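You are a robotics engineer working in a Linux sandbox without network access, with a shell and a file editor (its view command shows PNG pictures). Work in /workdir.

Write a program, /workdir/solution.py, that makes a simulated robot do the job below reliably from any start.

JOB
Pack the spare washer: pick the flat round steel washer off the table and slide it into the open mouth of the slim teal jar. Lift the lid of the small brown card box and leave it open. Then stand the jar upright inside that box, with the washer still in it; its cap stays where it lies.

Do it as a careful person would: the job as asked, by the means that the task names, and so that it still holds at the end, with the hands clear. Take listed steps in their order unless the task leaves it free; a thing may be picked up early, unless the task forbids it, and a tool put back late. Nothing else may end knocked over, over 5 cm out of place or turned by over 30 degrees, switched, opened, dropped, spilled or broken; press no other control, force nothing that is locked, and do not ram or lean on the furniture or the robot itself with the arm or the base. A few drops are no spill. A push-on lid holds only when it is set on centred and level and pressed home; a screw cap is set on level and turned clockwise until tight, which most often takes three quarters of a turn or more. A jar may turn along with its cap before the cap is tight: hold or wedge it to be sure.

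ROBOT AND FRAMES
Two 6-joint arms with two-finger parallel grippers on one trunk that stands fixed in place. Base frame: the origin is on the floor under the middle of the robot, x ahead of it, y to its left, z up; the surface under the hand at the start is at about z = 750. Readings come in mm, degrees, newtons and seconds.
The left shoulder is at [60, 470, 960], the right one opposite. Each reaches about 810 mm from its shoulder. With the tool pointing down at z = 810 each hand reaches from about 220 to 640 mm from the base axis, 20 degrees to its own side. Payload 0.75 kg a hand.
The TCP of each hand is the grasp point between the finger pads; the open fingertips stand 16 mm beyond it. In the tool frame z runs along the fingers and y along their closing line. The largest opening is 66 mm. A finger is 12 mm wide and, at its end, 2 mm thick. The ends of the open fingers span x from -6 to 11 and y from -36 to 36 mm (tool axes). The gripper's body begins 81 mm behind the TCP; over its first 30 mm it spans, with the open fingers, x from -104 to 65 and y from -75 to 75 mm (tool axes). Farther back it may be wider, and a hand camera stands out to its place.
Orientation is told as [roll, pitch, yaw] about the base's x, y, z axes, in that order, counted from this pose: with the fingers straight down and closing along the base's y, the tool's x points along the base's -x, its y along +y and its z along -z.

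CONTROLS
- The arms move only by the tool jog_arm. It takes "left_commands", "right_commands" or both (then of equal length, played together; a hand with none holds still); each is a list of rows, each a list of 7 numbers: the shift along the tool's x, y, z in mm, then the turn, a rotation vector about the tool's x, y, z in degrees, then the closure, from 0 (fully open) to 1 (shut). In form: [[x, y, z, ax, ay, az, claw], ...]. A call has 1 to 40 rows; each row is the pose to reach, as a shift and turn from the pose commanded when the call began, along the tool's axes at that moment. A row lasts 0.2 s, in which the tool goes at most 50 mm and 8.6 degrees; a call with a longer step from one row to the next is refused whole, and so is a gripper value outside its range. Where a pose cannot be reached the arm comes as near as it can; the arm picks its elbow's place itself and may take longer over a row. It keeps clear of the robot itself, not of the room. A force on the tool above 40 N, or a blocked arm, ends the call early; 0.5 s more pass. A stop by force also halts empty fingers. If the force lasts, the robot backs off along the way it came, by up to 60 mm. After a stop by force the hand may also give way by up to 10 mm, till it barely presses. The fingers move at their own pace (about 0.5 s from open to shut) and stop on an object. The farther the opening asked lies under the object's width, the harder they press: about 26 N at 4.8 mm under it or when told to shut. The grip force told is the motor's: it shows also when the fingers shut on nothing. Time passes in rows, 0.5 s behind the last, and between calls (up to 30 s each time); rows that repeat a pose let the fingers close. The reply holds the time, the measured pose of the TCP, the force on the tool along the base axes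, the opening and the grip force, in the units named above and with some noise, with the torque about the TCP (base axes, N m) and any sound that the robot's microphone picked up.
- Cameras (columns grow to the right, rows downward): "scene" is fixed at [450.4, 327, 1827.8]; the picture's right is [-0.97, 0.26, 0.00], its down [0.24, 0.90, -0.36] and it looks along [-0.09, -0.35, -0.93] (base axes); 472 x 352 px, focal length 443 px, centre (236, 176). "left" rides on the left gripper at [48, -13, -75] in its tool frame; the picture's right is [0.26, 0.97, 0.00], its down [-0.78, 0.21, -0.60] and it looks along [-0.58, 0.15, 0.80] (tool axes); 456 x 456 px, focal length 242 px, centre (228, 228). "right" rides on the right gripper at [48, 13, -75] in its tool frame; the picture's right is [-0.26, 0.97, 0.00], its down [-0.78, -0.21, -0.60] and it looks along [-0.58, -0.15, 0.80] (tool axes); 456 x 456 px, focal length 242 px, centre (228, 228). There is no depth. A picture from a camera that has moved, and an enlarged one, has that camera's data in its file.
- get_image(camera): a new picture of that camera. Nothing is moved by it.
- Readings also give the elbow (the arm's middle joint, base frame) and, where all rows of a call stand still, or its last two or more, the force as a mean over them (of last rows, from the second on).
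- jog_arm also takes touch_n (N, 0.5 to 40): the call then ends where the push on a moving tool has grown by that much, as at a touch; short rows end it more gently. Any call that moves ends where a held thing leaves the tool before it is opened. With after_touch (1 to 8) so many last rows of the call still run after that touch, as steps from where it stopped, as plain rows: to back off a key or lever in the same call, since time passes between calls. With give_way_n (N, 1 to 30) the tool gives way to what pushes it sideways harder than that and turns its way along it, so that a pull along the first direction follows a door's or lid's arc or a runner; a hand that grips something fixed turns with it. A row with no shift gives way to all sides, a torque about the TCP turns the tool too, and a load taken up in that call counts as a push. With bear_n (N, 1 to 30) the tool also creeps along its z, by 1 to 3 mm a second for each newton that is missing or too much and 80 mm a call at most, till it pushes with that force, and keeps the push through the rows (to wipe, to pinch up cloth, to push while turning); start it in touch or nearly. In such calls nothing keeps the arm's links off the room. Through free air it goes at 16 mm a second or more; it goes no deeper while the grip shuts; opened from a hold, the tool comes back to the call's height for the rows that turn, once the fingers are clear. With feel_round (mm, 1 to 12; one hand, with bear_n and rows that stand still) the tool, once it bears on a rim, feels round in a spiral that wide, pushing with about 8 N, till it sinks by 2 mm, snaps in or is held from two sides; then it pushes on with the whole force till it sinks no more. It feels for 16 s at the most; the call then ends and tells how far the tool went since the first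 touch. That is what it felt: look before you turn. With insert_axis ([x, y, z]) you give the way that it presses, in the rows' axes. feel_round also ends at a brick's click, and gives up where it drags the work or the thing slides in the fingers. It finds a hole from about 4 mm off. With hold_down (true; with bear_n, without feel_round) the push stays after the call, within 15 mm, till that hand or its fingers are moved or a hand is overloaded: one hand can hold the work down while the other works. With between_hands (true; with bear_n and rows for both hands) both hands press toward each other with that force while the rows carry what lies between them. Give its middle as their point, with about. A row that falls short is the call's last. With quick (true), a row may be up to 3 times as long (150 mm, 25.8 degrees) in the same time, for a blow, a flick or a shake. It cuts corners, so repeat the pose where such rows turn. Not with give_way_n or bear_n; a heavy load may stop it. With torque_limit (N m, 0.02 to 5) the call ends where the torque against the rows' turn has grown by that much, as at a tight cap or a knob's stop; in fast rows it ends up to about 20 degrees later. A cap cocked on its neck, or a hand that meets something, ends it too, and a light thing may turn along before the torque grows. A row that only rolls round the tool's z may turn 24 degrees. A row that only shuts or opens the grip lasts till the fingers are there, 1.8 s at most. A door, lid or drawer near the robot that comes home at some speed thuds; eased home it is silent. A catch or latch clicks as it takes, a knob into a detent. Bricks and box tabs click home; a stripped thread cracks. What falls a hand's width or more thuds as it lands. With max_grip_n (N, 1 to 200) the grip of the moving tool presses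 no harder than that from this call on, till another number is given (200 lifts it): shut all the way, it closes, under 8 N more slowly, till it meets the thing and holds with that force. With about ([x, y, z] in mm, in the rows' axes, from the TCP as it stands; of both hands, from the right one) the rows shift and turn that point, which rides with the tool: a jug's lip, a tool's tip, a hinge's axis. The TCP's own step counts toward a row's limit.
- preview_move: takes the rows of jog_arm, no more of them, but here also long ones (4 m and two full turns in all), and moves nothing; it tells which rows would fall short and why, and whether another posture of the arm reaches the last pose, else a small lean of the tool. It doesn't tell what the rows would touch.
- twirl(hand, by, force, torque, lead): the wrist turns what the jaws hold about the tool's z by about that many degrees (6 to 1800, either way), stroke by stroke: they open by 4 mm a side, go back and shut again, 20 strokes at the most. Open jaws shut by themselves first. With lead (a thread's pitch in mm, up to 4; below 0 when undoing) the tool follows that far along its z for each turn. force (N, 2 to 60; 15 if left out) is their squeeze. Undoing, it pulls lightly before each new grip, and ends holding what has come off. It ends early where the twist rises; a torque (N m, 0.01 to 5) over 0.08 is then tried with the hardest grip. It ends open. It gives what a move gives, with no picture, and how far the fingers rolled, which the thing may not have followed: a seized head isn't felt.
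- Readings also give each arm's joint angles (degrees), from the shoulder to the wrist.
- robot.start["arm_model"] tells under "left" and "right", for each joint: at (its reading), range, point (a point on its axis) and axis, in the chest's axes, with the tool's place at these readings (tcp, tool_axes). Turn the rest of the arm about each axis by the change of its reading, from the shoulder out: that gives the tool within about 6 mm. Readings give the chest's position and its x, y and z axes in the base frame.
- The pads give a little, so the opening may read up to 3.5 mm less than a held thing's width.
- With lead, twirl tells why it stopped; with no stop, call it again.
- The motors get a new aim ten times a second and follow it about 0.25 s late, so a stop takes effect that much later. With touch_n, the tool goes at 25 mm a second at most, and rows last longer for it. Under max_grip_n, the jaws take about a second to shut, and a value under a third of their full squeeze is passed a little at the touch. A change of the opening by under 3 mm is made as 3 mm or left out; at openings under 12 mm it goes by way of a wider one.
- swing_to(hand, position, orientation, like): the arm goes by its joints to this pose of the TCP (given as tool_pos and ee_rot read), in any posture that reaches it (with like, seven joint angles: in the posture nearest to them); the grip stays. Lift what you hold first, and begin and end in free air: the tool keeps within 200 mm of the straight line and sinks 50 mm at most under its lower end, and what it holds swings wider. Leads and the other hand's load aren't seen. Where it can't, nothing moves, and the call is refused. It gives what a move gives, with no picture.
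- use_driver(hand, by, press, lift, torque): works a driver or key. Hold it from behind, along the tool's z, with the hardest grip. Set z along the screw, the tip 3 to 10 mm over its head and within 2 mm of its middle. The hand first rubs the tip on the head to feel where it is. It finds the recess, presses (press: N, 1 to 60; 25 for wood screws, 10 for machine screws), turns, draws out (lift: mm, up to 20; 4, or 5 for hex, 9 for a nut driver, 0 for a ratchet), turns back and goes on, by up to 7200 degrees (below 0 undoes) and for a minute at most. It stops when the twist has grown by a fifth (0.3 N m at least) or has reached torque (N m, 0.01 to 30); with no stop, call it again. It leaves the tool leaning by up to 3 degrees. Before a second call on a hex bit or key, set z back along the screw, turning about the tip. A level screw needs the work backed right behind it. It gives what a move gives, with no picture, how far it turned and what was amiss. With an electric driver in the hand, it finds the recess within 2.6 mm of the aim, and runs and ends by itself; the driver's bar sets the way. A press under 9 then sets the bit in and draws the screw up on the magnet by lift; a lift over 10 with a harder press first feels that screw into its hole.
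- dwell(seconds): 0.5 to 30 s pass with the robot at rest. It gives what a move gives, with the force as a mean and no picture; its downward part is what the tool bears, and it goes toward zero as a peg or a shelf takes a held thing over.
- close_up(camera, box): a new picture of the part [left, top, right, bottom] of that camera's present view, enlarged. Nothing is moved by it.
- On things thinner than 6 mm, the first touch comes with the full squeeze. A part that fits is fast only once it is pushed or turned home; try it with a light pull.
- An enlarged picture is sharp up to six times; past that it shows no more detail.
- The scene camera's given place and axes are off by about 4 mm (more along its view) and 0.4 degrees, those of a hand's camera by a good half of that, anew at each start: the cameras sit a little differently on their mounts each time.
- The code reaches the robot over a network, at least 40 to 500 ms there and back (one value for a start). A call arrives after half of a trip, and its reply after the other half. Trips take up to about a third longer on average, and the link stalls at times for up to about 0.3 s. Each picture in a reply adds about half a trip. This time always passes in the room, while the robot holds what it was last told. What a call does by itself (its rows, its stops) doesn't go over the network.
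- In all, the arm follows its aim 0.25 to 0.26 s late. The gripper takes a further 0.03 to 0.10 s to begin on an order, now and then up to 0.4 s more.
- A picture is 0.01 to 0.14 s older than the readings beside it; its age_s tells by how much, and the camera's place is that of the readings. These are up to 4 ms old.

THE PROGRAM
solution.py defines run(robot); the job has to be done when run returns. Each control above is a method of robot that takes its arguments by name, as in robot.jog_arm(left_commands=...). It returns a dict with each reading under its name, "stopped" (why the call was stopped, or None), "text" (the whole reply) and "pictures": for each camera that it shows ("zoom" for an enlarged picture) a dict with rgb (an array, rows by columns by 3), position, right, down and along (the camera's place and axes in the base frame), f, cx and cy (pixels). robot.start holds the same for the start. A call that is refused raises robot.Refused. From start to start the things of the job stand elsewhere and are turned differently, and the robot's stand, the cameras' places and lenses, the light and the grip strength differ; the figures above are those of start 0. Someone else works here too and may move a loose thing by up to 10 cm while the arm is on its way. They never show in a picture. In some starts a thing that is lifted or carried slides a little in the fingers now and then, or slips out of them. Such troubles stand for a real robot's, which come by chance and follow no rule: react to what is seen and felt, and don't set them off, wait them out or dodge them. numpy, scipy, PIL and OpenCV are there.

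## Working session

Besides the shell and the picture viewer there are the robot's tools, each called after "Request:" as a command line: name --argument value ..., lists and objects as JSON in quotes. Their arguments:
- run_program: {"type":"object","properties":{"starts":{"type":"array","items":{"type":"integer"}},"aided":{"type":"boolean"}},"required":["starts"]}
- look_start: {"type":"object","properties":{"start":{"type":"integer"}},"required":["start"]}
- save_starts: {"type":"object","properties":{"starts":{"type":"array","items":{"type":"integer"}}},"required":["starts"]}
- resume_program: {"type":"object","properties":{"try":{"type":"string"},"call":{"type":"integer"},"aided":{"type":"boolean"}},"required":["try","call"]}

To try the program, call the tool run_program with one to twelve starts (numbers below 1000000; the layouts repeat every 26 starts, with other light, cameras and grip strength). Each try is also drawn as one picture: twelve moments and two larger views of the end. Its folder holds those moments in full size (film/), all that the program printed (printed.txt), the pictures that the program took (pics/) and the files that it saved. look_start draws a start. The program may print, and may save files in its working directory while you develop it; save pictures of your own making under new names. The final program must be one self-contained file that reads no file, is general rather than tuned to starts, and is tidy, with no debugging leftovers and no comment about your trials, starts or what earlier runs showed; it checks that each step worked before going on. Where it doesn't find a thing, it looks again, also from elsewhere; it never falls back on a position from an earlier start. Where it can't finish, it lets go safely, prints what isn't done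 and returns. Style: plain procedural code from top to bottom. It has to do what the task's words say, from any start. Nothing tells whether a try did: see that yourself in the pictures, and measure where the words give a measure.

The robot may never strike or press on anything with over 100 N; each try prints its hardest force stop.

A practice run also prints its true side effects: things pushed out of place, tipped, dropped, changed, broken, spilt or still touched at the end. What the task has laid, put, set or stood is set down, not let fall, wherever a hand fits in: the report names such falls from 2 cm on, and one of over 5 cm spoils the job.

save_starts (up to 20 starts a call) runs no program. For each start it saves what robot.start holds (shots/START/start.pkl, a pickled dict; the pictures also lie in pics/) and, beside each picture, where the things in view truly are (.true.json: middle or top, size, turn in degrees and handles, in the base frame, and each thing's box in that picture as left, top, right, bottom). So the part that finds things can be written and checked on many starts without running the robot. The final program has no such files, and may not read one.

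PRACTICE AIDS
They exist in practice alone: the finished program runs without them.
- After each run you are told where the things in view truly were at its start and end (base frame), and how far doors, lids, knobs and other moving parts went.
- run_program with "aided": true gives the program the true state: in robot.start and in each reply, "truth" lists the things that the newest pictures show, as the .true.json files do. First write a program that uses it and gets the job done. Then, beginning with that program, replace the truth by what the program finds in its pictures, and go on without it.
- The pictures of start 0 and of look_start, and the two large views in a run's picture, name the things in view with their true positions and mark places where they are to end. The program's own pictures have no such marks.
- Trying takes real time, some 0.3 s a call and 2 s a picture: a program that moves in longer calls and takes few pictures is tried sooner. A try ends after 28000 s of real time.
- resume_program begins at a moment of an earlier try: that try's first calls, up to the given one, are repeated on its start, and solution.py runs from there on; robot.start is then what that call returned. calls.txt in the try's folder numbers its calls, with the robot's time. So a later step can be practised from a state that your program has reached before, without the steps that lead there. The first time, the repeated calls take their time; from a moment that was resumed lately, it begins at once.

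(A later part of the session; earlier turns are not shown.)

```bash
cd /workdir && wc -l src/*.py && cat src/a_head.py src/b_vision.py
```

```text
  120 src/a_head.py
  317 src/b_vision.py
  341 src/c_arm.py
  222 src/d_look.py
  105 src/e_washer.py
  134 src/f_lid.py
  271 src/g_jar.py
   54 src/h_run.py
   61 src/z_dev.py
 1625 total
"""Pack the spare washer: washer into the jar, box lid up, jar into the box.

Lengths are in mm, angles in degrees.  A pose is a pair (position, rotation matrix);
that of the box has the lid's angle as a third item.
The arms' readings are some degrees off, so every fine move follows a look with a hand
camera, in which the outline of a thing of known shape tells where the hand really is.
"""
from itertools import islice, product

import cv2
import numpy as np
from scipy.spatial.transform import Rotation

TABLE = 750.0
UP = np.array([0.0, 0.0, 1.0])
WORK_AREA = ((150.0, 850.0), (-480.0, 520.0))
CLUTTER_H = 120.0  # the height kept free for what stands to the left of the work area

# The things, each in a frame at the middle of its foot.  The box's front is its +x.
WASHER_R, WASHER_HOLE_R, WASHER_H = 12.0, 6.25, 2.5
JAR_R, JAR_H, FOOT_R, NECK_R, MOUTH_R = 32.0, 195.0, 31.0, 27.8, 26.4
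SHOULDER_H, NECK_H, RIB_PITCH, RIB_DEPTH, FLOOR_R, FLOOR_H = 165.8, 179.4, 24.4, 1.35, 30.2, 4.0
BOX_X, BOX_Y, BOX_H, CARD = 36.0, 56.0, 50.0, 1.5
LID_LENGTH, LID_OPEN = 80.0, 130.0

# The open +y finger in the tool frame: the corners of its outline as its camera sees it.
FINGER_OUTLINE = np.array([[-21.8, 38.4, -44.2], [-1.6, 33.3, 16.0], [8.7, 33.4, 16.0], [14.2, 45.8, -11.7]])
FINGER_ROOT = np.array([[-27.0, 39.0, -62.0], [25.0, 39.0, -62.0], [24.0, 68.0, -62.0], [-20.0, 68.0, -62.0]])
TIP_X, TIP_Z, FULL_OPENING = 3.5, 16.0, 66.0

# The arm: link lengths, and the ranges of waist, shoulder, elbow, forearm, wrist and roll.
SIDE = {"left": -1.0, "right": 1.0}
UPPER_ARM, ELBOW_OFFSET, FOREARM, WRIST_TO_TCP = 300.0, 59.55, 300.0, 199.8
JOINT_LOW = np.array([-175.0, -104.0, 2.0, -175.0, -105.0, -175.0])
JOINT_HIGH = np.array([175.0, 70.0, 178.0, 175.0, 126.0, 175.0])
PARKED = np.array([0.0, -20.0, 90.0, 0.0, 95.0, 0.0])
TOOL_DOWN = np.diag([-1.0, 1.0, -1.0])
MISS_WEIGHTS = np.array([1.0, 1.0, 0.4])


class Trouble(Exception):
    """A step that cannot be finished."""


# ---------------------------------------------------------------- geometry

def unit(v):
    return v / np.linalg.norm(v, axis=-1, keepdims=True)


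def turn(vector):
    """The rotation matrix of a rotation vector."""
    return cv2.Rodrigues(np.radians(np.asarray(vector, float)))[0]


def turn_vector(rotation):
    return Rotation.from_matrix(rotation).as_rotvec(degrees=True)


def rot_x(angle):
    return turn([angle, 0, 0])


def rot_y(angle):
    return turn([0, angle, 0])


def rot_z(angle):
    return turn([0, 0, angle])


def heading(v):
    return np.degrees(np.arctan2(v[1], v[0]))


def tilt_of(rotation):
    return np.degrees(np.arccos(np.clip(rotation[2, 2], -1, 1)))


def frame_along(direction):
    """Some rotation whose z axis has this direction."""
    across = unit(np.cross([0.3, 0.5, 0.8], direction))
    return np.stack([across, np.cross(unit(direction), across), unit(direction)], 1)


def placed(pose, points):
    """Points of a thing's own frame in the base frame."""
    return pose[0] + np.asarray(points, float) @ pose[1].T


def seen_from(pose, points):
    """Points of the base frame in a thing's own frame."""
    return (np.asarray(points, float) - pose[0]) @ pose[1]


def on_table(xy, yaw=0.0):
    return np.array([xy[0], xy[1], TABLE]), rot_z(yaw)


def circle(radius, z, angles):
    """Points of a level circle, and its tangents."""
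    c, s = np.cos(np.radians(angles)), np.sin(np.radians(angles))
    return np.stack([radius * c, radius * s, z + 0 * c], 1), np.stack([-s, c, 0 * c], 1)


def block(x0, x1, y0, y1, z0, z1):
    return np.array([[x, y, z] for x in (x0, x1) for y in (y0, y1) for z in (z0, z1)], float)


def lid_point(along, across, above, angle):
    """A point of the lid, measured from its hinge, in the box's frame."""
    return np.array([-BOX_X, 0.0, BOX_H]) + rot_y(-angle) @ [along, across, above]


def box_parts(lid_angle):
    """The corners of the box's body and of its lid."""
    lid = [lid_point(*corner, lid_angle) for corner in block(0, LID_LENGTH, -BOX_Y, BOX_Y, 0, CARD)]
    return [block(-BOX_X, BOX_X, -BOX_Y, BOX_Y, 0, BOX_H), np.array(lid)]


# ---------------------------------------------------------------- pictures

LIGHT, WARM, TEAL = np.eye(3)
COLOURS_TO_MAPS = np.array([[1 / 3, 1, -1], [1 / 3, 0, 1], [1 / 3, -1, 0]], np.float32)


def make_view(picture, eye=None, axes=None):
    """A picture as three maps (lightness, red over blue, green over red) with its camera."""
    colours = cv2.GaussianBlur(picture["rgb"].astype(np.float32), (0, 0), 0.8) + 8
    return {
        "colours": colours,
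        "maps": np.log(colours) @ COLOURS_TO_MAPS,
        "eye": np.array(picture["position"], float) if eye is None else eye,
        "axes": np.array([picture[k] for k in ("right", "down", "along")], float) if axes is None else axes,
        "f": picture["f"],
        "centre": np.array([picture["cx"], picture["cy"]], float),
        "hidden": np.zeros(colours.shape[:2], np.uint8),
    }


def project(view, points):
    local = (np.asarray(points, float) - view["eye"]) @ view["axes"].T
    return view["centre"] + view["f"] * local[..., :2] / np.maximum(local[..., 2:], 1.0)


def sample(image, pixels):
    """An image's values at an array of pixels that has two leading axes."""
    grid = np.clip(pixels - 0.5, -10, 5000).astype(np.float32)
    return cv2.remap(image, grid, None, cv2.INTER_LINEAR, borderMode=cv2.BORDER_REPLICATE)


def in_sight(view, pixels):
    height, width = view["hidden"].shape
    inside = ((pixels > 2) & (pixels < [width - 2, height - 2])).all(-1)
    index = np.clip(pixels, 0, [width - 1, height - 1]).astype(int)
    return inside & (view["hidden"][index[..., 1], index[..., 0]] == 0)


def hide(view, points, margin=3):
    """Marks the part of a view that a convex body with these corners covers."""
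    hull = cv2.convexHull(np.clip(project(view, points), -20000, 20000).astype(np.int32))
    cv2.fillConvexPoly(view["hidden"], hull, 1)
    cv2.polylines(view["hidden"], [hull], True, 1, 2 * margin)


# ---------------------------------------------------------------- outlines
# An outline function takes the eye, in the thing's frame, and gives a list of edges:
# (points, tangents, contrast).  Seen from the eye the thing lies to the left of the
# tangents, and its colour exceeds that on the other side by the mix of maps in contrast.

def straight_edge(a, b, contrast, spacing=3.0):
    count = max(2, int(np.linalg.norm(b - a) / spacing))
    return a + np.outer(np.linspace(0.08, 0.92, count), b - a), np.tile(unit(b - a), (count, 1)), contrast


def convex_outline(parts, eye, contrast):
    """The outline of a union of convex bodies."""
    view = {"eye": eye, "axes": frame_along(np.mean(np.concatenate(parts), 0) - eye).T, "f": 1000.0, "centre": 0.0}
    flat = [project(view, part).astype(np.float32) for part in parts]
    orders = [cv2.convexHull(points, clockwise=True, returnPoints=False).ravel() for points in flat]
    edges = []
    for i, (part, order) in enumerate(zip(parts, orders)):
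        for a, b in zip(part[order], part[np.roll(order, -1)]):
            if np.linalg.norm(b - a) < 6:
                continue
            points, tangents, _ = straight_edge(a, b, contrast)
            free = np.array([all(cv2.pointPolygonTest(flat[k][orders[k]], tuple(pixel), True) < (-1 if k < i else 1)
                                 for k in range(len(parts)) if k != i) for pixel in project(view, points)])
            edges.append((points[free], tangents[free], contrast))
    return edges


def box_outline(eye, lid_angle):
    """The box's outline without the open hinge, and without the foot of its front where the label blurs into that."""
    edges = []
    for points, tangents, contrast in convex_outline(box_parts(lid_angle), eye, 5.0 * WARM):
        x, y, z = points.T
        blurred = (x > BOX_X - 1) & (z < 1) & (abs(y) < 40) & (eye[0] < 0.7 * eye[2])
        hinge = (np.hypot(x + BOX_X, z - BOX_H) < 2) & (lid_angle > 60)
        edges.append((points[~blurred & ~hinge], tangents[~blurred & ~hinge], contrast))
    return edges


def washer_outline(eye):
    facing = heading(eye)
    near, far = facing + np.arange(-85, 86, 7.0), facing + np.arange(95, 266, 7.0)
    edges = [circle(WASHER_R, WASHER_H, far), circle(WASHER_R, WASHER_H, near)]
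    for angles in (near, far):
        points, tangents = circle(WASHER_HOLE_R, WASHER_H, angles[::2])
        edges.append((points, -tangents))
    return [(points, tangents, -5.0 * WARM) for points, tangents in edges]


def jar_radius(z):
    ribs = np.clip((SHOULDER_H - z) / RIB_PITCH, 0, 6)
    smooth = np.interp(z, [0, 8, SHOULDER_H, NECK_H], [FOOT_R, JAR_R, JAR_R, NECK_R])
    return smooth - RIB_DEPTH * np.sin(np.pi * ribs) ** 2


def jar_silhouette(eye):
    """The points where lines of sight graze the jar without passing through it, and their tangents."""
    distance, heights = max(np.hypot(eye[0], eye[1]), 1.0), np.arange(0.5, JAR_H, 0.5)
    radii = jar_radius(heights)
    slopes = np.gradient(radii, heights)
    cosines = (radii + slopes * (eye[2] - heights)) / distance
    grazed, found = abs(cosines) < 1, []
    for side in (-1, 1):
        angles = heading(eye) + side * np.degrees(np.arccos(cosines[grazed]))
        points, along = circle(radii[grazed], heights[grazed], angles)
        normals = np.column_stack([along[:, 1], -along[:, 0], -slopes[grazed]])
        found.append((points, unit(np.cross(normals, points - eye))))
    for z in (0.0, 8.0, SHOULDER_H, JAR_H):
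        points, along = circle(jar_radius(z), z, np.arange(0, 360, 6.0))
        if abs(eye[2] - z) > 0.1 * distance:
            found.append((points, np.sign(eye[2] - z) * along))
    points, tangents = (np.concatenate(part) for part in zip(*found))
    rays = points[:, None] + unit(points - eye)[:, None] * 7 * np.sinh(np.linspace(-4, 4, 60))[:, None]
    within = np.hypot(rays[..., 0], rays[..., 1]) < jar_radius(rays[..., 2]) - 0.12
    clear = np.flatnonzero(~(within & (abs(rays[..., 2] - JAR_H / 2) < JAR_H / 2)).any(1))
    apparent = unit(points[clear] - eye) * np.linalg.norm(eye - JAR_H / 2 * UP)
    spaced = clear[np.unique(np.round(apparent / 4), axis=0, return_index=True)[1]]
    return points[spaced], tangents[spaced]


def jar_outline(eye):
    """The jar's silhouette, its mouth and its black floor.  Seen from high above its sides mirror the table."""
    steepness = (eye[2] - JAR_H) / max(np.hypot(eye[0], eye[1]), 1.0)
    edges = [(*jar_silhouette(eye), 3.0 * TEAL)] if steepness < 3 or eye[2] < 2 * JAR_H else []
    if steepness > 0.1:
        points, tangents = circle(FLOOR_R, FLOOR_H, np.arange(0, 360, 7.5))
        at_mouth = points + (eye - points) * (JAR_H - FLOOR_H) / (eye[2] - FLOOR_H)
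        seen = np.hypot(at_mouth[:, 0], at_mouth[:, 1]) < MOUTH_R - 3
        edges.append((points[seen], tangents[seen], -2.0 * LIGHT))
        clear = 180 if steepness > 2.5 else 100
        edges.append((*circle(MOUTH_R, JAR_H, heading(eye) + np.arange(-clear, clear, 6.0)), -2.0 * LIGHT))
    return edges


def finger_outline(_eye):
    edges = []
    for corners in (FINGER_OUTLINE[::-1], FINGER_OUTLINE * [1, -1, 1]):
        edges += [straight_edge(a, b, -1.5 * LIGHT, min(2.0, np.linalg.norm(b - a) / 10))
                  for a, b in zip(corners, corners[1:])]
    return edges


# ---------------------------------------------------------------- fitting outlines to pictures

def outline_in_view(view, outline, pose):
    """An outline's points in the base frame, their pixels, outward normals and contrasts."""
    edges = outline(seen_from(pose, view["eye"]), *pose[2:])
    points = placed(pose, np.concatenate([edge[0] for edge in edges]))
    tangents = np.concatenate([edge[1] for edge in edges]) @ pose[1].T
    contrast = np.concatenate([np.tile(edge[2], (len(edge[0]), 1)) for edge in edges])
    pixels = project(view, points)
    run = unit(project(view, points + 0.1 * tangents) - pixels + 1e-9)
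    return points, pixels, np.stack([-run[:, 1], run[:, 0]], 1), contrast


def best_shift(view, pixels, normals, contrast, reach, band):
    """The shift of an outline in the picture that best parts the thing's colour from the rest."""
    maps = cv2.GaussianBlur(view["maps"], (0, 0), band / 2)
    steps = np.arange(-reach, reach + 1e-6, max(band / 2, reach / 20))
    shifts = np.stack(np.meshgrid(steps, steps), -1).reshape(-1, 1, 2)
    inner, outer = pixels - band * normals + shifts, pixels + band * normals + shifts
    step = ((sample(maps, inner) - sample(maps, outer)) * contrast).sum(-1)
    score = (np.clip(step, -0.5, 1.0) * in_sight(view, inner) * in_sight(view, outer)).mean(1)
    return shifts[np.argmax(score - 0.03 * (np.linalg.norm(shifts[:, 0], axis=1) / reach) ** 2), 0]


def nearest_edges(view, pixels, normals, contrast, reach):
    """How far along each normal the best edge lies, and whether it is a clear one."""
    half = int(max(2, reach / 2))
    offsets = np.arange(-2 * int(reach) - half, 2 * int(reach) + half + 1) / 2
    colours = sample(view["colours"], pixels[:, None] + normals[:, None] * offsets[:, None])
    profile = ((colours / colours.mean(1, keepdims=True)) @ COLOURS_TO_MAPS * contrast[:, None]).sum(-1)
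    total = np.cumsum(profile, 1) - profile / 2
    step = (2 * total[:, half:-half] - total[:, :-2 * half] - total[:, 2 * half:]) / half
    offsets = offsets[half:-half]
    rows = np.arange(len(pixels))
    best = np.clip(np.argmax(step * (1 - 0.3 * (offsets / reach) ** 2), 1), 1, len(offsets) - 2)
    before, peak, after = step[rows, best - 1], step[rows, best], step[rows, best + 1]
    found = offsets[best] + np.clip(0.25 * (before - after) / np.minimum(before - 2 * peak + after, -1e-9), -0.5, 0.5)
    return found, (peak > 0.1) & in_sight(view, pixels + normals * found[:, None])


def lid_swing(box, points):
    """How far these points of a box move when its lid opens by a degree."""
    from_hinge = seen_from(box, points) - [-BOX_X, 0, BOX_H]
    return np.radians(np.cross([0, -1, 0], from_hinge) * (from_hinge[:, 2:] > 0.01)) @ box[1].T


def align(views, outline, pose, pivot, spread, search=0.0, reach=10.0):
    """Moves a thing till its outline lies on the edges in the views.

    A box's pose has the lid's angle as a third item.  spread tells how far the pose may be
    off (3 shifts, 3 turns about the pivot, the lid), search how far in mm the thing is first
    looked for, and reach how far single edges may lie from there.
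    Returns the pose and the share of the outline in sight that lies on an edge.
    """
    spread = np.maximum(np.append(spread, 0.0)[:7], 1e-3)
    change, fitted, share = np.zeros(7), pose, 0.0
    for stage in ([None] if search else []) + [reach * part for part in (1.0, 0.6, 0.36, 0.22, 0.14, 0.14)]:
        lines, misses, windows, clear, visible = [], [], [], [], []
        for view in views:
            points, pixels, normals, contrast = outline_in_view(view, outline, fitted)
            scale = view["f"] / np.percentile(np.linalg.norm(points - view["eye"], axis=1), 35)
            window = max(2.5, (reach if stage is None else stage) * scale)
            if stage is None:
                miss = normals @ best_shift(view, pixels, normals, contrast, search * scale, max(1.5, window / 2))
                good = np.ones(len(miss), bool)
            else:
                miss, good = nearest_edges(view, pixels, normals, contrast, window)
                good &= in_sight(view, pixels)
            slope = np.stack([((project(view, points + 0.01 * axis) - pixels) * normals).sum(1) * 100
                              for axis in np.eye(3)], 1)
            lines.append(np.column_stack([slope, np.radians(np.cross(points - pivot - change[:3], slope)),
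                                          (lid_swing(fitted, points) * slope).sum(1)]))
            misses.append(miss)
            windows.append(np.full(len(miss), window))
            clear.append(good)
            visible.append(in_sight(view, pixels))
        lines, misses, windows, clear, visible = map(np.concatenate, (lines, misses, windows, clear, visible))
        step = np.zeros(7)
        for softness in (1.0, 0.5, 0.3, 0.2, 0.2):
            weights = clear / ((softness * windows) ** 2 + (misses - lines @ step) ** 2) / 8
            step = np.linalg.solve((lines.T * weights) @ lines + np.diag(spread ** -2),
                                   (lines.T * weights) @ misses - change / spread ** 2)
        change += step
        rotation = turn(change[3:6])
        fitted = (pivot + change[:3] + rotation @ (pose[0] - pivot), rotation @ pose[1],
                  *[round(lid_angle + change[6], 1) for lid_angle in pose[2:]])
        share = (clear & (abs(misses - lines @ step) < 0.55 * windows)).sum() / max(visible.sum(), 0.4 * len(visible))
    return fitted, share


# ---------------------------------------------------------------- finding things anywhere in a view

def work_grid(z, step):
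    x, y = np.meshgrid(np.arange(*WORK_AREA[0], step), np.arange(*WORK_AREA[1], step), indexing="ij")
    return np.stack([x, y, np.full_like(x, z)], -1)


def peaks(score, grid, least, apart, most=4):
    """The places of the highest separate peaks of a score over the work grid."""
    score, found = score.copy(), []
    while len(found) < most and score.max() > least:
        place = grid[np.unravel_index(np.argmax(score), score.shape)][:2]
        found.append(place)
        score[np.linalg.norm(grid[..., :2] - place, axis=-1) < apart] = -np.inf
    return found


def ring_samples(view, maps, grid, radius, count, z=0.0):
    """The maps on a ring round each place of the grid, and whether these points are in sight."""
    pixels = [project(view, grid + point) for point in circle(radius, z, np.arange(count) * 360 / count)[0]]
    return np.array([sample(maps, p) for p in pixels]), np.array([in_sight(view, p) for p in pixels])


def wood_colour(view):
    """The middle colour of the table's wood in a view."""
    pixels = project(view, work_grid(TABLE, 8.0))
    colours = sample(view["maps"], pixels)[in_sight(view, pixels)]
    if len(colours) < 10:
        return np.zeros(3)
    colours = colours[(colours[:, 0] >= np.percentile(colours[:, 0], 50))]
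    return np.median(colours[colours[:, 2] <= np.percentile(colours[:, 2], 70)], 0)


def washer_places(view):
    """Small rings that are greyer than the wood all round them."""
    grid, wood = work_grid(TABLE + WASHER_H, 2.0), wood_colour(view)
    metal, seen = ring_samples(view, view["maps"], grid, 9.0, 8)
    around, _ = ring_samples(view, view["maps"], grid, 18.0, 8)
    score = np.sort(around[..., 1] - metal[..., 1], 0)[1] - np.maximum(abs(metal[..., 2].mean(0)) - 0.2, 0)
    off_wood = abs(np.median(around, 0) - wood)
    on_wood = (off_wood[..., 0] < 1.0) & (off_wood[..., 1] < 0.2) & (off_wood[..., 2] < 0.2)
    return peaks(np.where(seen.all(0) & on_wood, score, -1), grid, 0.04, 30)


def washer_on_floor(view, jar):
    """Whether a ring that is lighter than the jar's black floor lies on it."""
    x, y = np.meshgrid(np.arange(-20.0, 21.0), np.arange(-20.0, 21.0))
    grid = placed(jar, np.stack([x, y, np.full_like(x, FLOOR_H + WASHER_H)], -1))
    light = cv2.GaussianBlur(view["maps"][..., 0], (0, 0), 2)
    metal, hole = (ring_samples(view, light, grid, radius, 12)[0] for radius in (9.0, 3.0))
    floor = np.median(hole[:, np.hypot(x, y) < 20])
    score = np.sort(metal, 0)[1] - np.maximum(hole.mean(0), floor)
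    print("washer on floor", score.max(), floor)  # DEV
    return score[np.hypot(x, y) < 20].max() > 0.08


def jar_places(view):
    """Tall teal columns with a dark mouth."""
    grid, wood = work_grid(TABLE, 4.0), wood_colour(view)
    teal = np.clip((view["maps"][..., 2] - wood[2] - 0.2) / 0.15, 0, 1).astype(np.float32)
    rings = [ring_samples(view, teal, grid, 20.0, 6, z) for z in (10.0, 70.0, 130.0, JAR_H)]
    filled = np.mean([values * seen + 0.4 * ~seen for values, seen in rings], (0, 1))
    beside = np.mean([np.sort(ring_samples(view, teal, grid, 42.0, 12, z)[0], 0)[:5] for z in (10.0, 100.0, JAR_H)], (0, 1))
    mouth, seen = ring_samples(view, view["maps"], grid, 14.0, 8, JAR_H)
    dark = np.clip(wood[0] - np.sort(mouth[..., 0], 0)[2] - 0.6, 0, 0.7)
    return peaks(np.where(seen.mean(0) > 0.5, filled - beside + 0.5 * dark, -1), grid, 0.85, 60)


def box_places(view):
    """Patches of the lid's size that are browner than the wood round them."""
    grid = work_grid(TABLE + BOX_H, 4.0)
    maps = cv2.GaussianBlur(view["maps"], (0, 0), 1.5)
    inner, seen = ring_samples(view, maps, grid, 26.0, 8)
    around, _ = ring_samples(view, maps, grid, 95.0, 12)
    wood = wood_colour(view)
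    score = np.sort(inner[..., 1], 0)[2] - np.maximum(np.median(around[..., 1], 0), wood[1] - 0.05)
    brown = (np.median(inner[..., 2], 0) < wood[2] + 0.05) & (np.median(inner[..., 0], 0) > wood[0] - 1.8)
    score = cv2.GaussianBlur(np.where(brown & (seen.mean(0) > 0.6), score, 0).astype(np.float32), (0, 0), 2.5)
    return peaks(score, grid, 0.08, 100)
```

```bash
cd /workdir && cat src/c_arm.py src/d_look.py
```

```text
# ---------------------------------------------------------------- the arm's geometry

def shoulder_of(hand):
    return np.array([60.0, -470.0 * SIDE[hand], 960.0])


def arm_points(hand, joints):
    """The elbow, the wrist and the tool's pose at these joint angles."""
    waist, shoulder, elbow, forearm, wrist, roll = joints
    upper = rot_z(SIDE[hand] * waist) @ rot_y(shoulder)
    lower = upper @ rot_y(elbow)
    tool = lower @ rot_z(SIDE[hand] * forearm) @ rot_y(wrist) @ rot_z(SIDE[hand] * roll)
    at_elbow = shoulder_of(hand) + upper @ [ELBOW_OFFSET, 0, UPPER_ARM]
    at_wrist = at_elbow + FOREARM * lower[:, 2]
    return at_elbow, at_wrist, (at_wrist + WRIST_TO_TCP * tool[:, 2], tool)


def tool_at(hand, joints):
    return arm_points(hand, joints)[2]


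def joints_for(hand, pose):
    """The joint angles for a tool pose, with the wrist bent downward; None if it is too far."""
    to_wrist = pose[0] - WRIST_TO_TCP * pose[1][:, 2] - shoulder_of(hand)
    upper, crank = np.hypot(UPPER_ARM, ELBOW_OFFSET), np.arctan2(ELBOW_OFFSET, UPPER_ARM)
    cosine = (to_wrist @ to_wrist - upper ** 2 - FOREARM ** 2) / (2 * upper * FOREARM)
    if abs(cosine) > 1:
        return None
    bend = np.arccos(cosine)
    rise = np.arctan2(np.hypot(*to_wrist[:2]), to_wrist[2])
    shoulder = np.degrees(rise - np.arctan2(FOREARM * np.sin(bend), upper + FOREARM * cosine) - crank)
    elbow, waist = np.degrees(bend + crank), heading(to_wrist)
    rest = (rot_z(waist) @ rot_y(shoulder + elbow)).T @ pose[1]
    forearm, roll = heading(rest[:, 2]), heading([-rest[2, 0], rest[2, 1]])
    return np.array([SIDE[hand] * waist, shoulder, elbow, SIDE[hand] * forearm, tilt_of(rest), SIDE[hand] * roll])


def comfortable(joints, room=1.0):
    """Whether a posture keeps clear of the joints' ends, a stretched elbow and a straight wrist."""
    if joints is None:
        return False
    within = (joints > JOINT_LOW + 8 * room).all() and (joints < JOINT_HIGH - 8 * room).all()
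    return bool(within and joints[2] > 17 + 28 * room and joints[4] > 4 + 10 * room and abs(joints[3]) < 125 - 20 * room)


def strain(joints):
    """How far a posture is from an easy one."""
    return np.linalg.norm((joints - [0.0, 0.0, 90.0, 0.0, 60.0, 0.0]) * [0.2, 0.0, 0.5, 1.0, 0.5, 0.7])


def motor_lead(hand, joints, directions):
    """How far each motor's aim has to lead the joint for it to come to rest there."""
    _, wrist, (tcp, _) = arm_points(hand, joints)
    lever = np.linalg.norm((0.75 * wrist + 0.25 * tcp - shoulder_of(hand))[:2])
    rising = np.array([0.17, -0.15, 0.0, 0.12, 0.23, 0.2])
    falling = np.array([-0.17, -0.1 - 0.0053 * lever, -0.62, -0.08, -0.28, -0.2])
    return (rising + falling) / 2 + directions * (rising - falling) / 2


def hand_down(yaw, pitch=0.0):
    """Fingers down and closing level, then swung by pitch toward the heading yaw."""
    return rot_z(yaw) @ rot_y(-pitch) @ TOOL_DOWN


def arm_balls(hand, pose, opening=FULL_OPENING, joints=None):
    """Balls (x, y, z, radius) that cover the hand and the forearm."""
    half = opening / 2
    balls = [[-68, 0, -104, 42], [42, 0, -88, 26], [0, 0, -110, 48], [0, 0, -155, 48], [0, 0, -200, 45]]
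    for side in (-1, 1):
        balls += [[3, side * (half + 3), 10, 7], [2, side * (half + 7), -6, 11], [0, side * (half + 12), -26, 18],
                  [0, side * (half + 18), -58, 27], [-15, side * 52, -98, 28], [15, side * 52, -98, 28]]
    balls = np.array(balls, float)
    balls[:, :3] = placed(pose, balls[:, :3])
    if joints is not None:
        elbow, wrist, _ = arm_points(hand, joints)
        balls = np.vstack([balls, [[*(wrist + share * (elbow - wrist)), 42] for share in (0.2, 0.4, 0.6, 0.8, 1.0)]])
    return balls


def gap_to_jar(balls, jar):
    local = seen_from(jar, balls[:, :3])
    radial = np.hypot(local[:, 0], local[:, 1]) - JAR_R
    axial = abs(local[:, 2] - JAR_H / 2) - JAR_H / 2
    outside = np.hypot(np.maximum(radial, 0), np.maximum(axial, 0))
    return (outside + np.minimum(np.maximum(radial, axial), 0) - balls[:, 3]).min()


def gap_to_box(balls, box):
    hinge = placed(box, [-BOX_X, 0, BOX_H]), box[1] @ rot_y(-box[2])
    gaps = []
    for pose, middle, half in ((box, [0, 0, BOX_H / 2], [BOX_X, BOX_Y, BOX_H / 2]),
                               (hinge, [LID_LENGTH / 2, 0, 0], [LID_LENGTH / 2, BOX_Y, CARD])):
        beyond = np.maximum(abs(seen_from(pose, balls[:, :3]) - middle) - half, 0)
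        gaps.append((np.linalg.norm(beyond, axis=1) - balls[:, 3]).min())
    return min(gaps)


def gap_to_balls(balls, others):
    apart = np.linalg.norm(balls[:, None, :3] - others[None, :, :3], axis=-1)
    return (apart - balls[:, None, 3] - others[None, :, 3]).min()


# ---------------------------------------------------------------- moving an arm
# The state is one dict: the robot, its last readings, what is known of the things, and for
# each hand its motors' aim, its camera's mount and the error of its readings.

def other(hand):
    return "left" if hand == "right" else "right"


def read_pose(state, hand):
    readings = state["readings"]
    rotation = Rotation.from_euler("xyz", readings[hand + "_ee_rot"], degrees=True).as_matrix() @ TOOL_DOWN
    return np.array(readings[hand + "_tool_pos"], float), rotation


def read_joints(state, hand):
    told = np.delete(np.array(state["readings"][hand + "_joint angles"], float), 2)
    finer = joints_for(hand, read_pose(state, hand))
    return finer if finer is not None and abs(finer - told).max() < 0.4 else told


def opening_of(state, hand):
    return state["readings"][hand + "_opening"]


def hand_pose(state, hand):
    """Where the tool really is, as far as the last look tells."""
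    position, rotation = read_pose(state, hand)
    return position + state[hand]["shift"], state[hand]["twist"] @ rotation


def joints_to_reach(state, hand, pose):
    return joints_for(hand, (pose[0] - state[hand]["shift"], state[hand]["twist"].T @ pose[1]))


def pose_at_joints(state, hand, joints):
    position, rotation = tool_at(hand, joints)
    return position + state[hand]["shift"], state[hand]["twist"] @ rotation


def run_rows(state, hand, aims):
    """Sends motor aims as the rows of one call."""
    arm = state[hand]
    origin = tool_at(hand, arm["aim"])
    rows = []
    for aim in aims:
        position, rotation = tool_at(hand, aim)
        row = [*seen_from(origin, position), *turn_vector(origin[1].T @ rotation), arm["claw"]]
        rows.append([float(value) for value in row])
    state["readings"] = state["robot"].jog_arm(**{hand + "_commands": rows})
    arm["aim"] = aims[-1]
    return state["readings"]["stopped"]


def play(state, hand, postures, gently):
    """Goes through these postures, one a row, leading each motor by its friction.

    The shoulder overshoots if its lead changes sides at once, so gently takes some rows for that.
    """
    arm = state[hand]
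    last, aims = read_joints(state, hand), [arm["aim"]]
    for joints in postures:
        old_lead = motor_lead(hand, last, arm["directions"])
        arm["directions"] = np.clip(arm["directions"] + (joints - last) / 0.06, -1, 1)
        lead = motor_lead(hand, joints, arm["directions"])
        if gently and abs(lead - old_lead)[1] > 0.4:
            aims += [last + lead + (old_lead - lead) * 0.6 ** k for k in range(1, 7)]
        a, b = tool_at(hand, aims[-1]), tool_at(hand, joints + lead)
        count = 1 + int(max(np.linalg.norm(b[0] - a[0]) / 46, np.linalg.norm(turn_vector(a[1].T @ b[1])) / 8.2))
        aims += list(np.linspace(aims[-1], joints + lead, count + 1)[1:])
        last = joints
    stopped = None
    for first in range(1, len(aims), 40):
        stopped = stopped or run_rows(state, hand, aims[first:first + 40])
    joints = read_joints(state, hand)
    if stopped:
        arm["aim"], arm["directions"] = joints, np.array([0.0, 1.0, 1.0, 0.0, 0.0, 0.0])
    else:
        likely_aim = joints + motor_lead(hand, joints, arm["directions"])
        arm["aim"] = arm["aim"] + 0.7 * (abs(arm["directions"]) == 1) * (likely_aim - arm["aim"])
    return stopped


def follow(state, hand, postures, gently=True):
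    """Plays postures; returns why the arm stopped, if it did.

    A stretched arm reads its own friction as a force, so there it takes the way up again after such a stop.
    """
    for _ in range(6):
        stopped = play(state, hand, postures, gently)
        joints = read_joints(state, hand)
        if not stopped or "force" not in stopped or joints[2] > 70:
            break
        postures = postures[np.argmin(np.linalg.norm(postures - joints, axis=1)):]
    return stopped


def poses_between(start, end, speed):
    swing = turn_vector(end[1] @ start[1].T)
    count = 1 + int(max(np.linalg.norm(end[0] - start[0]), 5 * np.linalg.norm(swing)) / (0.2 * speed))
    return [(start[0] + share * (end[0] - start[0]), turn(share * swing) @ start[1])
            for share in np.arange(1, count + 1) / count]


def glide(state, hand, poses, speed=60.0):
    """Moves the tool in straight lines through these poses, at a speed in mm a second."""
    path = [hand_pose(state, hand)]
    for pose in poses:
        path += poses_between(path[-1], pose, speed)
    postures = [joints_to_reach(state, hand, pose) for pose in path[1:]]
    if not all(comfortable(joints, 0.0) for joints in postures):
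        raise Trouble("the %s hand cannot reach there" % hand)
    return follow(state, hand, postures)


def nudge(state, hand, point, shift):
    """Shifts a point that rides with the tool by a few mm, sparing the joints with the most friction."""
    joints = read_joints(state, hand)
    ease = np.array([1.0, 0.0, 0.5, 1.0, 1.0, 0.3])
    slopes = np.array([placed(tool_at(hand, joints + step), point) - placed(tool_at(hand, joints), point)
                       for step in np.diag(ease) / 100]) * 100 * MISS_WEIGHTS
    step = ease * (slopes @ np.linalg.solve(slopes.T @ slopes + 0.3 * np.eye(3), shift * MISS_WEIGHTS))
    return follow(state, hand, [joints + share * step for share in (0.3, 0.7, 1.0)])


def miss_of(state, hand, pose, point=(0, 0, TIP_Z)):
    """By how much a point that rides with the tool misses its place in a pose; height counts less."""
    return np.linalg.norm((placed(pose, point) - placed(hand_pose(state, hand), point)) * MISS_WEIGHTS)


def settle(state, hand, pose, tolerance=2.0, speed=60.0, point=(0, 0, TIP_Z)):
    """Goes to a pose and corrects what the soft joints leave over, at a point that rides with the tool."""
    for _ in range(5):
        now = hand_pose(state, hand)
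        shift = placed(pose, point) - placed(now, point)
        if np.linalg.norm(shift) > 6 or np.linalg.norm(turn_vector(pose[1] @ now[1].T)) > 1.8:
            stopped = glide(state, hand, [pose], speed)
        elif miss_of(state, hand, pose, point) > tolerance:
            stopped = nudge(state, hand, point, shift)
        else:
            return
        print("      settle", hand, shift, "->", placed(pose, point) - placed(hand_pose(state, hand), point), turn_vector(pose[1] @ hand_pose(state, hand)[1].T))  # DEV
        if stopped:
            raise Trouble("the %s hand has met something" % hand)


def set_fingers(state, hand, opening):
    """Opens or shuts the fingers with the arm at rest; returns the opening that results."""
    state[hand]["claw"] = float(np.clip(1 - opening / FULL_OPENING, 0, 1))
    run_rows(state, hand, [state[hand]["aim"]] * 5)
    return opening_of(state, hand)


def shut_on(state, hand, width, thing):
    """Shuts the fingers and checks that they hold something of this width."""
    opening = set_fingers(state, hand, 0)
    print("shut on", thing, opening)  # DEV
    if abs(opening - width) > 6:
        set_fingers(state, hand, width + 18)
        raise Trouble("the fingers did not catch the %s" % thing)


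def clearance(state, hand, joints, table=True):
    """The least gap between an arm in this posture and the table, the things and the other arm."""
    balls = arm_balls(hand, pose_at_joints(state, hand, joints), opening_of(state, hand), joints)
    rest = arm_balls(other(hand), hand_pose(state, other(hand)), joints=read_joints(state, other(hand)))
    rest = np.vstack([rest, *state[other(hand)]["reserved"]])
    ground = np.where(balls[:, 1] + balls[:, 3] > WORK_AREA[1][1], TABLE + CLUTTER_H, TABLE if table else 0.0)
    gaps = [(balls[:, 2] - balls[:, 3] - ground).min(), gap_to_balls(balls, rest) - 20]
    if state["jar"] is not None:
        gaps.append(gap_to_jar(balls, state["jar"]))
    if state["box"] is not None:
        gaps.append(gap_to_box(balls, state["box"]))
    return min(gaps)


def postures_between(hand, start, end, speed):
    poses = [tool_at(hand, start + share * (end - start)) for share in np.linspace(0, 1, 7)]
    longest = max(max(np.linalg.norm(b[0] - a[0]), 5 * np.linalg.norm(turn_vector(a[1].T @ b[1])))
                  for a, b in zip(poses, poses[1:]))
    count = 1 + int(6 * longest / (0.2 * speed))
    return [start + (end - start) * (k + 1) / count for k in range(count)]


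def raised(hand, joints, height):
    """The posture with the shoulder drawn back till the fingers are at this height."""
    joints = joints.copy()
    while tool_at(hand, joints)[0][2] < height and joints[1] > -60:
        joints[1] -= 2.0
    return joints


def way_to(state, hand, goal, speed=180.0):
    """Postures that lead to a goal, over or round the things if the direct way is not clear; None if none is."""
    start = read_joints(state, hand)
    wanted = min(45.0, clearance(state, hand, start) - 3, clearance(state, hand, goal) - 3)
    best, best_gap = None, min(wanted, 8.0) - 1e-3
    for via, height in product(([], [PARKED]), (0, 900, 1030, 1100, 1200)):
        stops = [start, raised(hand, start, height), *via, raised(hand, goal, height), goal]
        path = [joints for a, b in zip(stops, stops[1:]) if (a != b).any() for joints in postures_between(hand, a, b, speed)]
        gap = min([clearance(state, hand, joints) for joints in path], default=wanted)
        if gap > best_gap:
            best, best_gap = path, gap
        if gap >= wanted:
            break
    return best


def travel(state, hand, goal, speed=180.0):
    """Goes to a posture by the joints."""
    path = way_to(state, hand, goal, speed)
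    if path is None:
        raise Trouble("the %s arm has no clear way" % hand)
    if path and follow(state, hand, path, gently=False):
        raise Trouble("the %s arm was stopped on its way" % hand)


def park(state, hand):
    """Takes an arm out of the scene camera's way: up and to its side, or with a load to where that came from."""
    goal = state[hand]["loaded_at"] if holds(state, hand) else PARKED
    if abs(read_joints(state, hand) - goal).max() > 15:
        travel(state, hand, goal)


def new_state(robot):
    state = {"robot": robot, "readings": robot.start, "washer": None, "jar": None, "box": None, "held": None,
             "attempt": 0}
    for hand in SIDE:
        pose, camera = read_pose(state, hand), make_view(robot.start["pictures"][hand])
        joints = read_joints(state, hand)
        state[hand] = {"aim": joints + motor_lead(hand, joints, 0), "directions": np.zeros(6), "claw": 0.0,
                       "shift": np.zeros(3), "twist": np.eye(3), "calibrated": False, "reserved": [],
                       "camera": dict(camera, eye=seen_from(pose, camera["eye"]), axes=camera["axes"] @ pose[1])}
    state["scene"] = {"camera": make_view(robot.start["pictures"]["scene"])}
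    return state


def holds(state, hand):
    """Whether the fingers are told to shut and stand apart on something."""
    return state[hand]["claw"] == 1.0 and opening_of(state, hand) > 12


# ---------------------------------------------------------------- looking

OUTLINES = {"washer": washer_outline, "jar": jar_outline, "box": box_outline}
LEAST_SHARE = {"washer": 0.6, "jar": 0.5, "box": 0.6}
FINDERS = {"washer": washer_places, "jar": jar_places, "box": box_places}


def corners_of(thing, pose):
    """Points of the base frame whose hull covers a thing."""
    if thing == "box":
        return placed(pose, np.concatenate(box_parts(pose[2])))
    radius, height = (JAR_R, JAR_H) if thing == "jar" else (WASHER_R, WASHER_H)
    return placed(pose, np.concatenate([circle(radius, z, np.arange(0, 360, 20.0))[0] for z in (0.0, height)]))


def camera_now(state, name):
    """The whole view of a camera as it stands now, without a new picture."""
    camera = state[name]["camera"]
    if name == "scene":
        return camera
    pose = hand_pose(state, name)
    return dict(camera, eye=placed(pose, camera["eye"]), axes=camera["axes"] @ pose[1].T)


def finger_corners(opening):
    corners = np.vstack([FINGER_OUTLINE, FINGER_ROOT]) - [0, (FULL_OPENING - opening) / 2, 0]
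    return [corners * [1, side, 1] for side in (-1, 1)]


def take_view(state, name, around=None, margin=0.0):
    """A new view from a camera, enlarged round some points if they are given."""
    camera = camera_now(state, name)
    size = np.array(camera["hidden"].shape[::-1], float)
    share = 1.0
    if around is not None:
        pixels = np.clip(project(camera, around), 0, size)
        pad = margin * camera["f"] / np.linalg.norm(np.mean(around, 0) - camera["eye"])
        share = max(((np.ptp(pixels, axis=0) + 2 * pad) / size).max(), 1 / 6)
    if share > 0.9:
        picture = state["robot"].get_image(camera=name)["pictures"][name]
    else:
        middle = np.clip((pixels.min(0) + pixels.max(0)) / 2, share * size / 2, size - share * size / 2)
        frame = [int(round(value)) for value in (*(middle - share * size / 2), *(middle + share * size / 2))]
        picture = state["robot"].close_up(camera=name, box=frame)["pictures"]["zoom"]
    view = make_view(picture, camera["eye"], camera["axes"])
    if name != "scene":
        pose = hand_pose(state, name)
        for finger in finger_corners(opening_of(state, name)):
            hide(view, placed(pose, finger), int(1 + view["f"] / (100 if state[name]["calibrated"] else 20)))
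        if holds(state, name):
            hide(view, placed(pose, circle(WASHER_R + 2, TIP_Z, np.arange(0, 360, 30.0))[0] + [TIP_X, 0, 0]))
    return view


def calibrate_camera(state, hand):
    """Finds a hand camera's true mount from the outline of the open fingers."""
    arm = state[hand]
    if arm["calibrated"] or opening_of(state, hand) < FULL_OPENING - 1:
        return
    camera = arm["camera"]
    view = make_view(state["robot"].get_image(camera=hand)["pictures"][hand], camera["eye"], camera["axes"])
    fingers, share = align([view], finger_outline, (np.zeros(3), np.eye(3)), camera["eye"],
                           [3, 3, 3, 0.25, 0.25, 0.25], search=7, reach=3)
    if share > 0.85:
        arm["camera"] = dict(camera, eye=seen_from(fingers, camera["eye"]), axes=camera["axes"] @ fingers[1])
        arm["calibrated"] = True


def carried_over(pose, old, new):
    """A pose after the move that takes the pose old to the pose new."""
    return placed(new, seen_from(old, pose[0])), new[1] @ old[1].T @ pose[1], *pose[2:]


def correct_hand(state, hand, thing, seen):
    """Takes the difference between where a thing seems to be and where it is as the hand's error.

    What is too much for that is put down to the thing: it has been moved.
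    """
    position, rotation = read_pose(state, hand)
    known, arm = state[thing], state[hand]
    true = carried_over(hand_pose(state, hand), seen, known)
    yaw = turn_vector(true[1] @ rotation.T)[2]
    moved = known[0], rot_z(np.clip(yaw, -7, 7) - yaw) @ known[1]
    shift = (carried_over(true, known, moved)[0] - position) * [1, 1, 0]
    moved = moved[0] - shift * max(0.0, 1 - 22 / max(np.linalg.norm(shift), 1)), moved[1], *seen[2:]
    true = carried_over(true, known, moved)
    arm["shift"], arm["twist"], state[thing] = true[0] - position, true[1] @ rotation.T, moved


def fix_on(state, hand, thing, first=False):
    """Corrects the hand's pose from a close view of a thing; returns that view."""
    calibrate_camera(state, hand)
    known, tcp = state[thing], hand_pose(state, hand)[0]
    doubt = (22 + 0.1 * np.linalg.norm(known[0] - tcp)) if first else 10.0
    view = take_view(state, hand, corners_of(thing, known), doubt)
    tilt = 3.0 if first else 1.5
    spread = [doubt / 2] * 3 + [tilt, tilt, tilt * (thing == "box"), 2.0 * (thing == "box" and known[2] > 0)]
    seen, share = align([view], OUTLINES[thing], known, tcp, spread, search=doubt, reach=3 if thing == "washer" else 8)
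    note(view, thing, known, seen, share, "fix " + hand)  # DEV
    if share < LEAST_SHARE[thing]:
        raise Trouble("the %s is not where it was seen" % thing)
    correct_hand(state, hand, thing, seen)
    return view


def settle_on(state, hand, thing, pose, tolerance=2.0, speed=60.0):
    """Goes to a pose beside a thing and corrects it till a look confirms it."""
    start = state[thing]
    for _ in range(3):
        settle(state, hand, carried_over(pose, start, state[thing]), 0.7 * tolerance, speed)
        fix_on(state, hand, thing)
        miss = miss_of(state, hand, carried_over(pose, start, state[thing]))
        if miss < tolerance:
            break
    if miss > tolerance + 2.5:
        raise Trouble("the %s hand does not get to its place at the %s" % (hand, thing))


def posture_to_look(state, hand, eyes, target, sights=(2.0,), shown=None):
    """The easiest clear posture with the hand's camera at one of the eyes, which come as (cost, place).

    The target is seen ahead of the fingers (sight 2), between their tips (0) or further back.
    The points in shown have to be in the picture and clear of the fingers.
    The more attempts have failed, the less the costs count, so that the next look is from elsewhere.
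    """
    camera, options = dict(state[hand]["camera"], hidden=state[hand]["camera"]["hidden"].copy()), []
    for finger in finger_corners(FULL_OPENING):
        hide(camera, finger, 6)
    dice = np.random.default_rng(state["attempt"])
    eyes = [(cost + 8 * state["attempt"] * dice.random(), eye) for cost, eye in eyes]
    for sight in sights:
        line = frame_along(camera["axes"][2] + [0, 0, sight])
        for cost, eye in eyes:
            for spin in range(0, 360, 20):
                rotation = frame_along(target - eye) @ rot_z(spin) @ line.T
                pose = eye - rotation @ camera["eye"], rotation
                if shown is not None and not in_sight(camera, project(camera, seen_from(pose, shown))).all():
                    continue
                joints = joints_to_reach(state, hand, pose)
                if comfortable(joints):
                    options.append((cost + strain(joints) / 4, joints))
    ranked = (joints for _, joints in sorted(options, key=lambda option: option[0]))
    clear = (joints for joints in ranked if clearance(state, hand, joints) > 30)
    return next((joints for joints in islice(clear, 30) if way_to(state, hand, joints) is not None), None)


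def go_to_look(state, hands, eyes, target, **options):
    """Takes the first of these hands that can get the view to its place; returns that hand."""
    for hand in hands:
        joints = posture_to_look(state, hand, eyes, target, **options)
        if joints is not None:
            travel(state, hand, joints)
            return hand
        park(state, hand)
    raise Trouble("no camera can get a view")


def eye_at(target, azimuth, elevation, distance):
    return target + rot_z(azimuth) @ rot_y(-elevation) @ [distance, 0, 0]


# ---------------------------------------------------------------- searching

def search_view(state, name, thing, least=0.6):
    """Looks for a thing anywhere in a camera's view and checks each likely place close up."""
    tilt = 0.4 if name == "scene" else 3.0
    lid = [] if thing != "box" else [state["box"][2] if state["box"] else 0.0]
    best, best_share = None, least
    for place in FINDERS[thing](take_view(state, name)):
        view = take_view(state, name, corners_of(thing, (*on_table(place), *lid)), 45 if lid else 15)
        for yaw in np.arange(0, 360, 20.0) if lid else [0.0]:
            guess = *on_table(place, yaw), *lid
            pose, share = align([view], OUTLINES[thing], guess, guess[0], [20, 20, 3 * tilt, tilt, tilt, 12, 5 * any(lid)],
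                                search=25 if lid else 10, reach=3 if thing == "washer" else 8)
            if share > best_share:
                best, best_share = (*on_table(pose[0], heading(pose[1][:, 0])), *lid), share
                kept = view, thing, guess, pose, share, "search " + name  # DEV
        if best_share > 0.75:
            break
    best and note(*kept)  # DEV
    return best


def free_hands(state):
    return [hand for hand in SIDE if not holds(state, hand)]


def find_from_above(state, thing):
    """Looks for a thing with the scene camera, if need be with the arms out of its way."""
    found = search_view(state, "scene", thing, 0.75)
    if found is None:
        for hand in SIDE:
            park(state, hand)
        found = search_view(state, "scene", thing)
    if found is not None:
        state[thing] = found
    return found is not None


def find_with_hands(state, thing):
    """Looks over the table with the hands' cameras."""
    for x, y in ((330, -220), (560, -220), (400, 20), (620, 20), (360, 260), (600, 260)):
        target = np.array([x, y, TABLE])
        eyes = [(90 - elevation, eye_at(target, azimuth, elevation, 400))
                for elevation in (80, 65, 50) for azimuth in range(120, 241, 30)]
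        try:
            hand = go_to_look(state, free_hands(state), eyes, target)
        except Trouble:
            continue
        found = search_view(state, hand, thing)
        park(state, hand)
        if found is not None:
            state[thing] = found
            return
    raise Trouble("the %s is nowhere to be seen" % thing)


def find(state, thing):
    if not find_from_above(state, thing):
        find_with_hands(state, thing)
```

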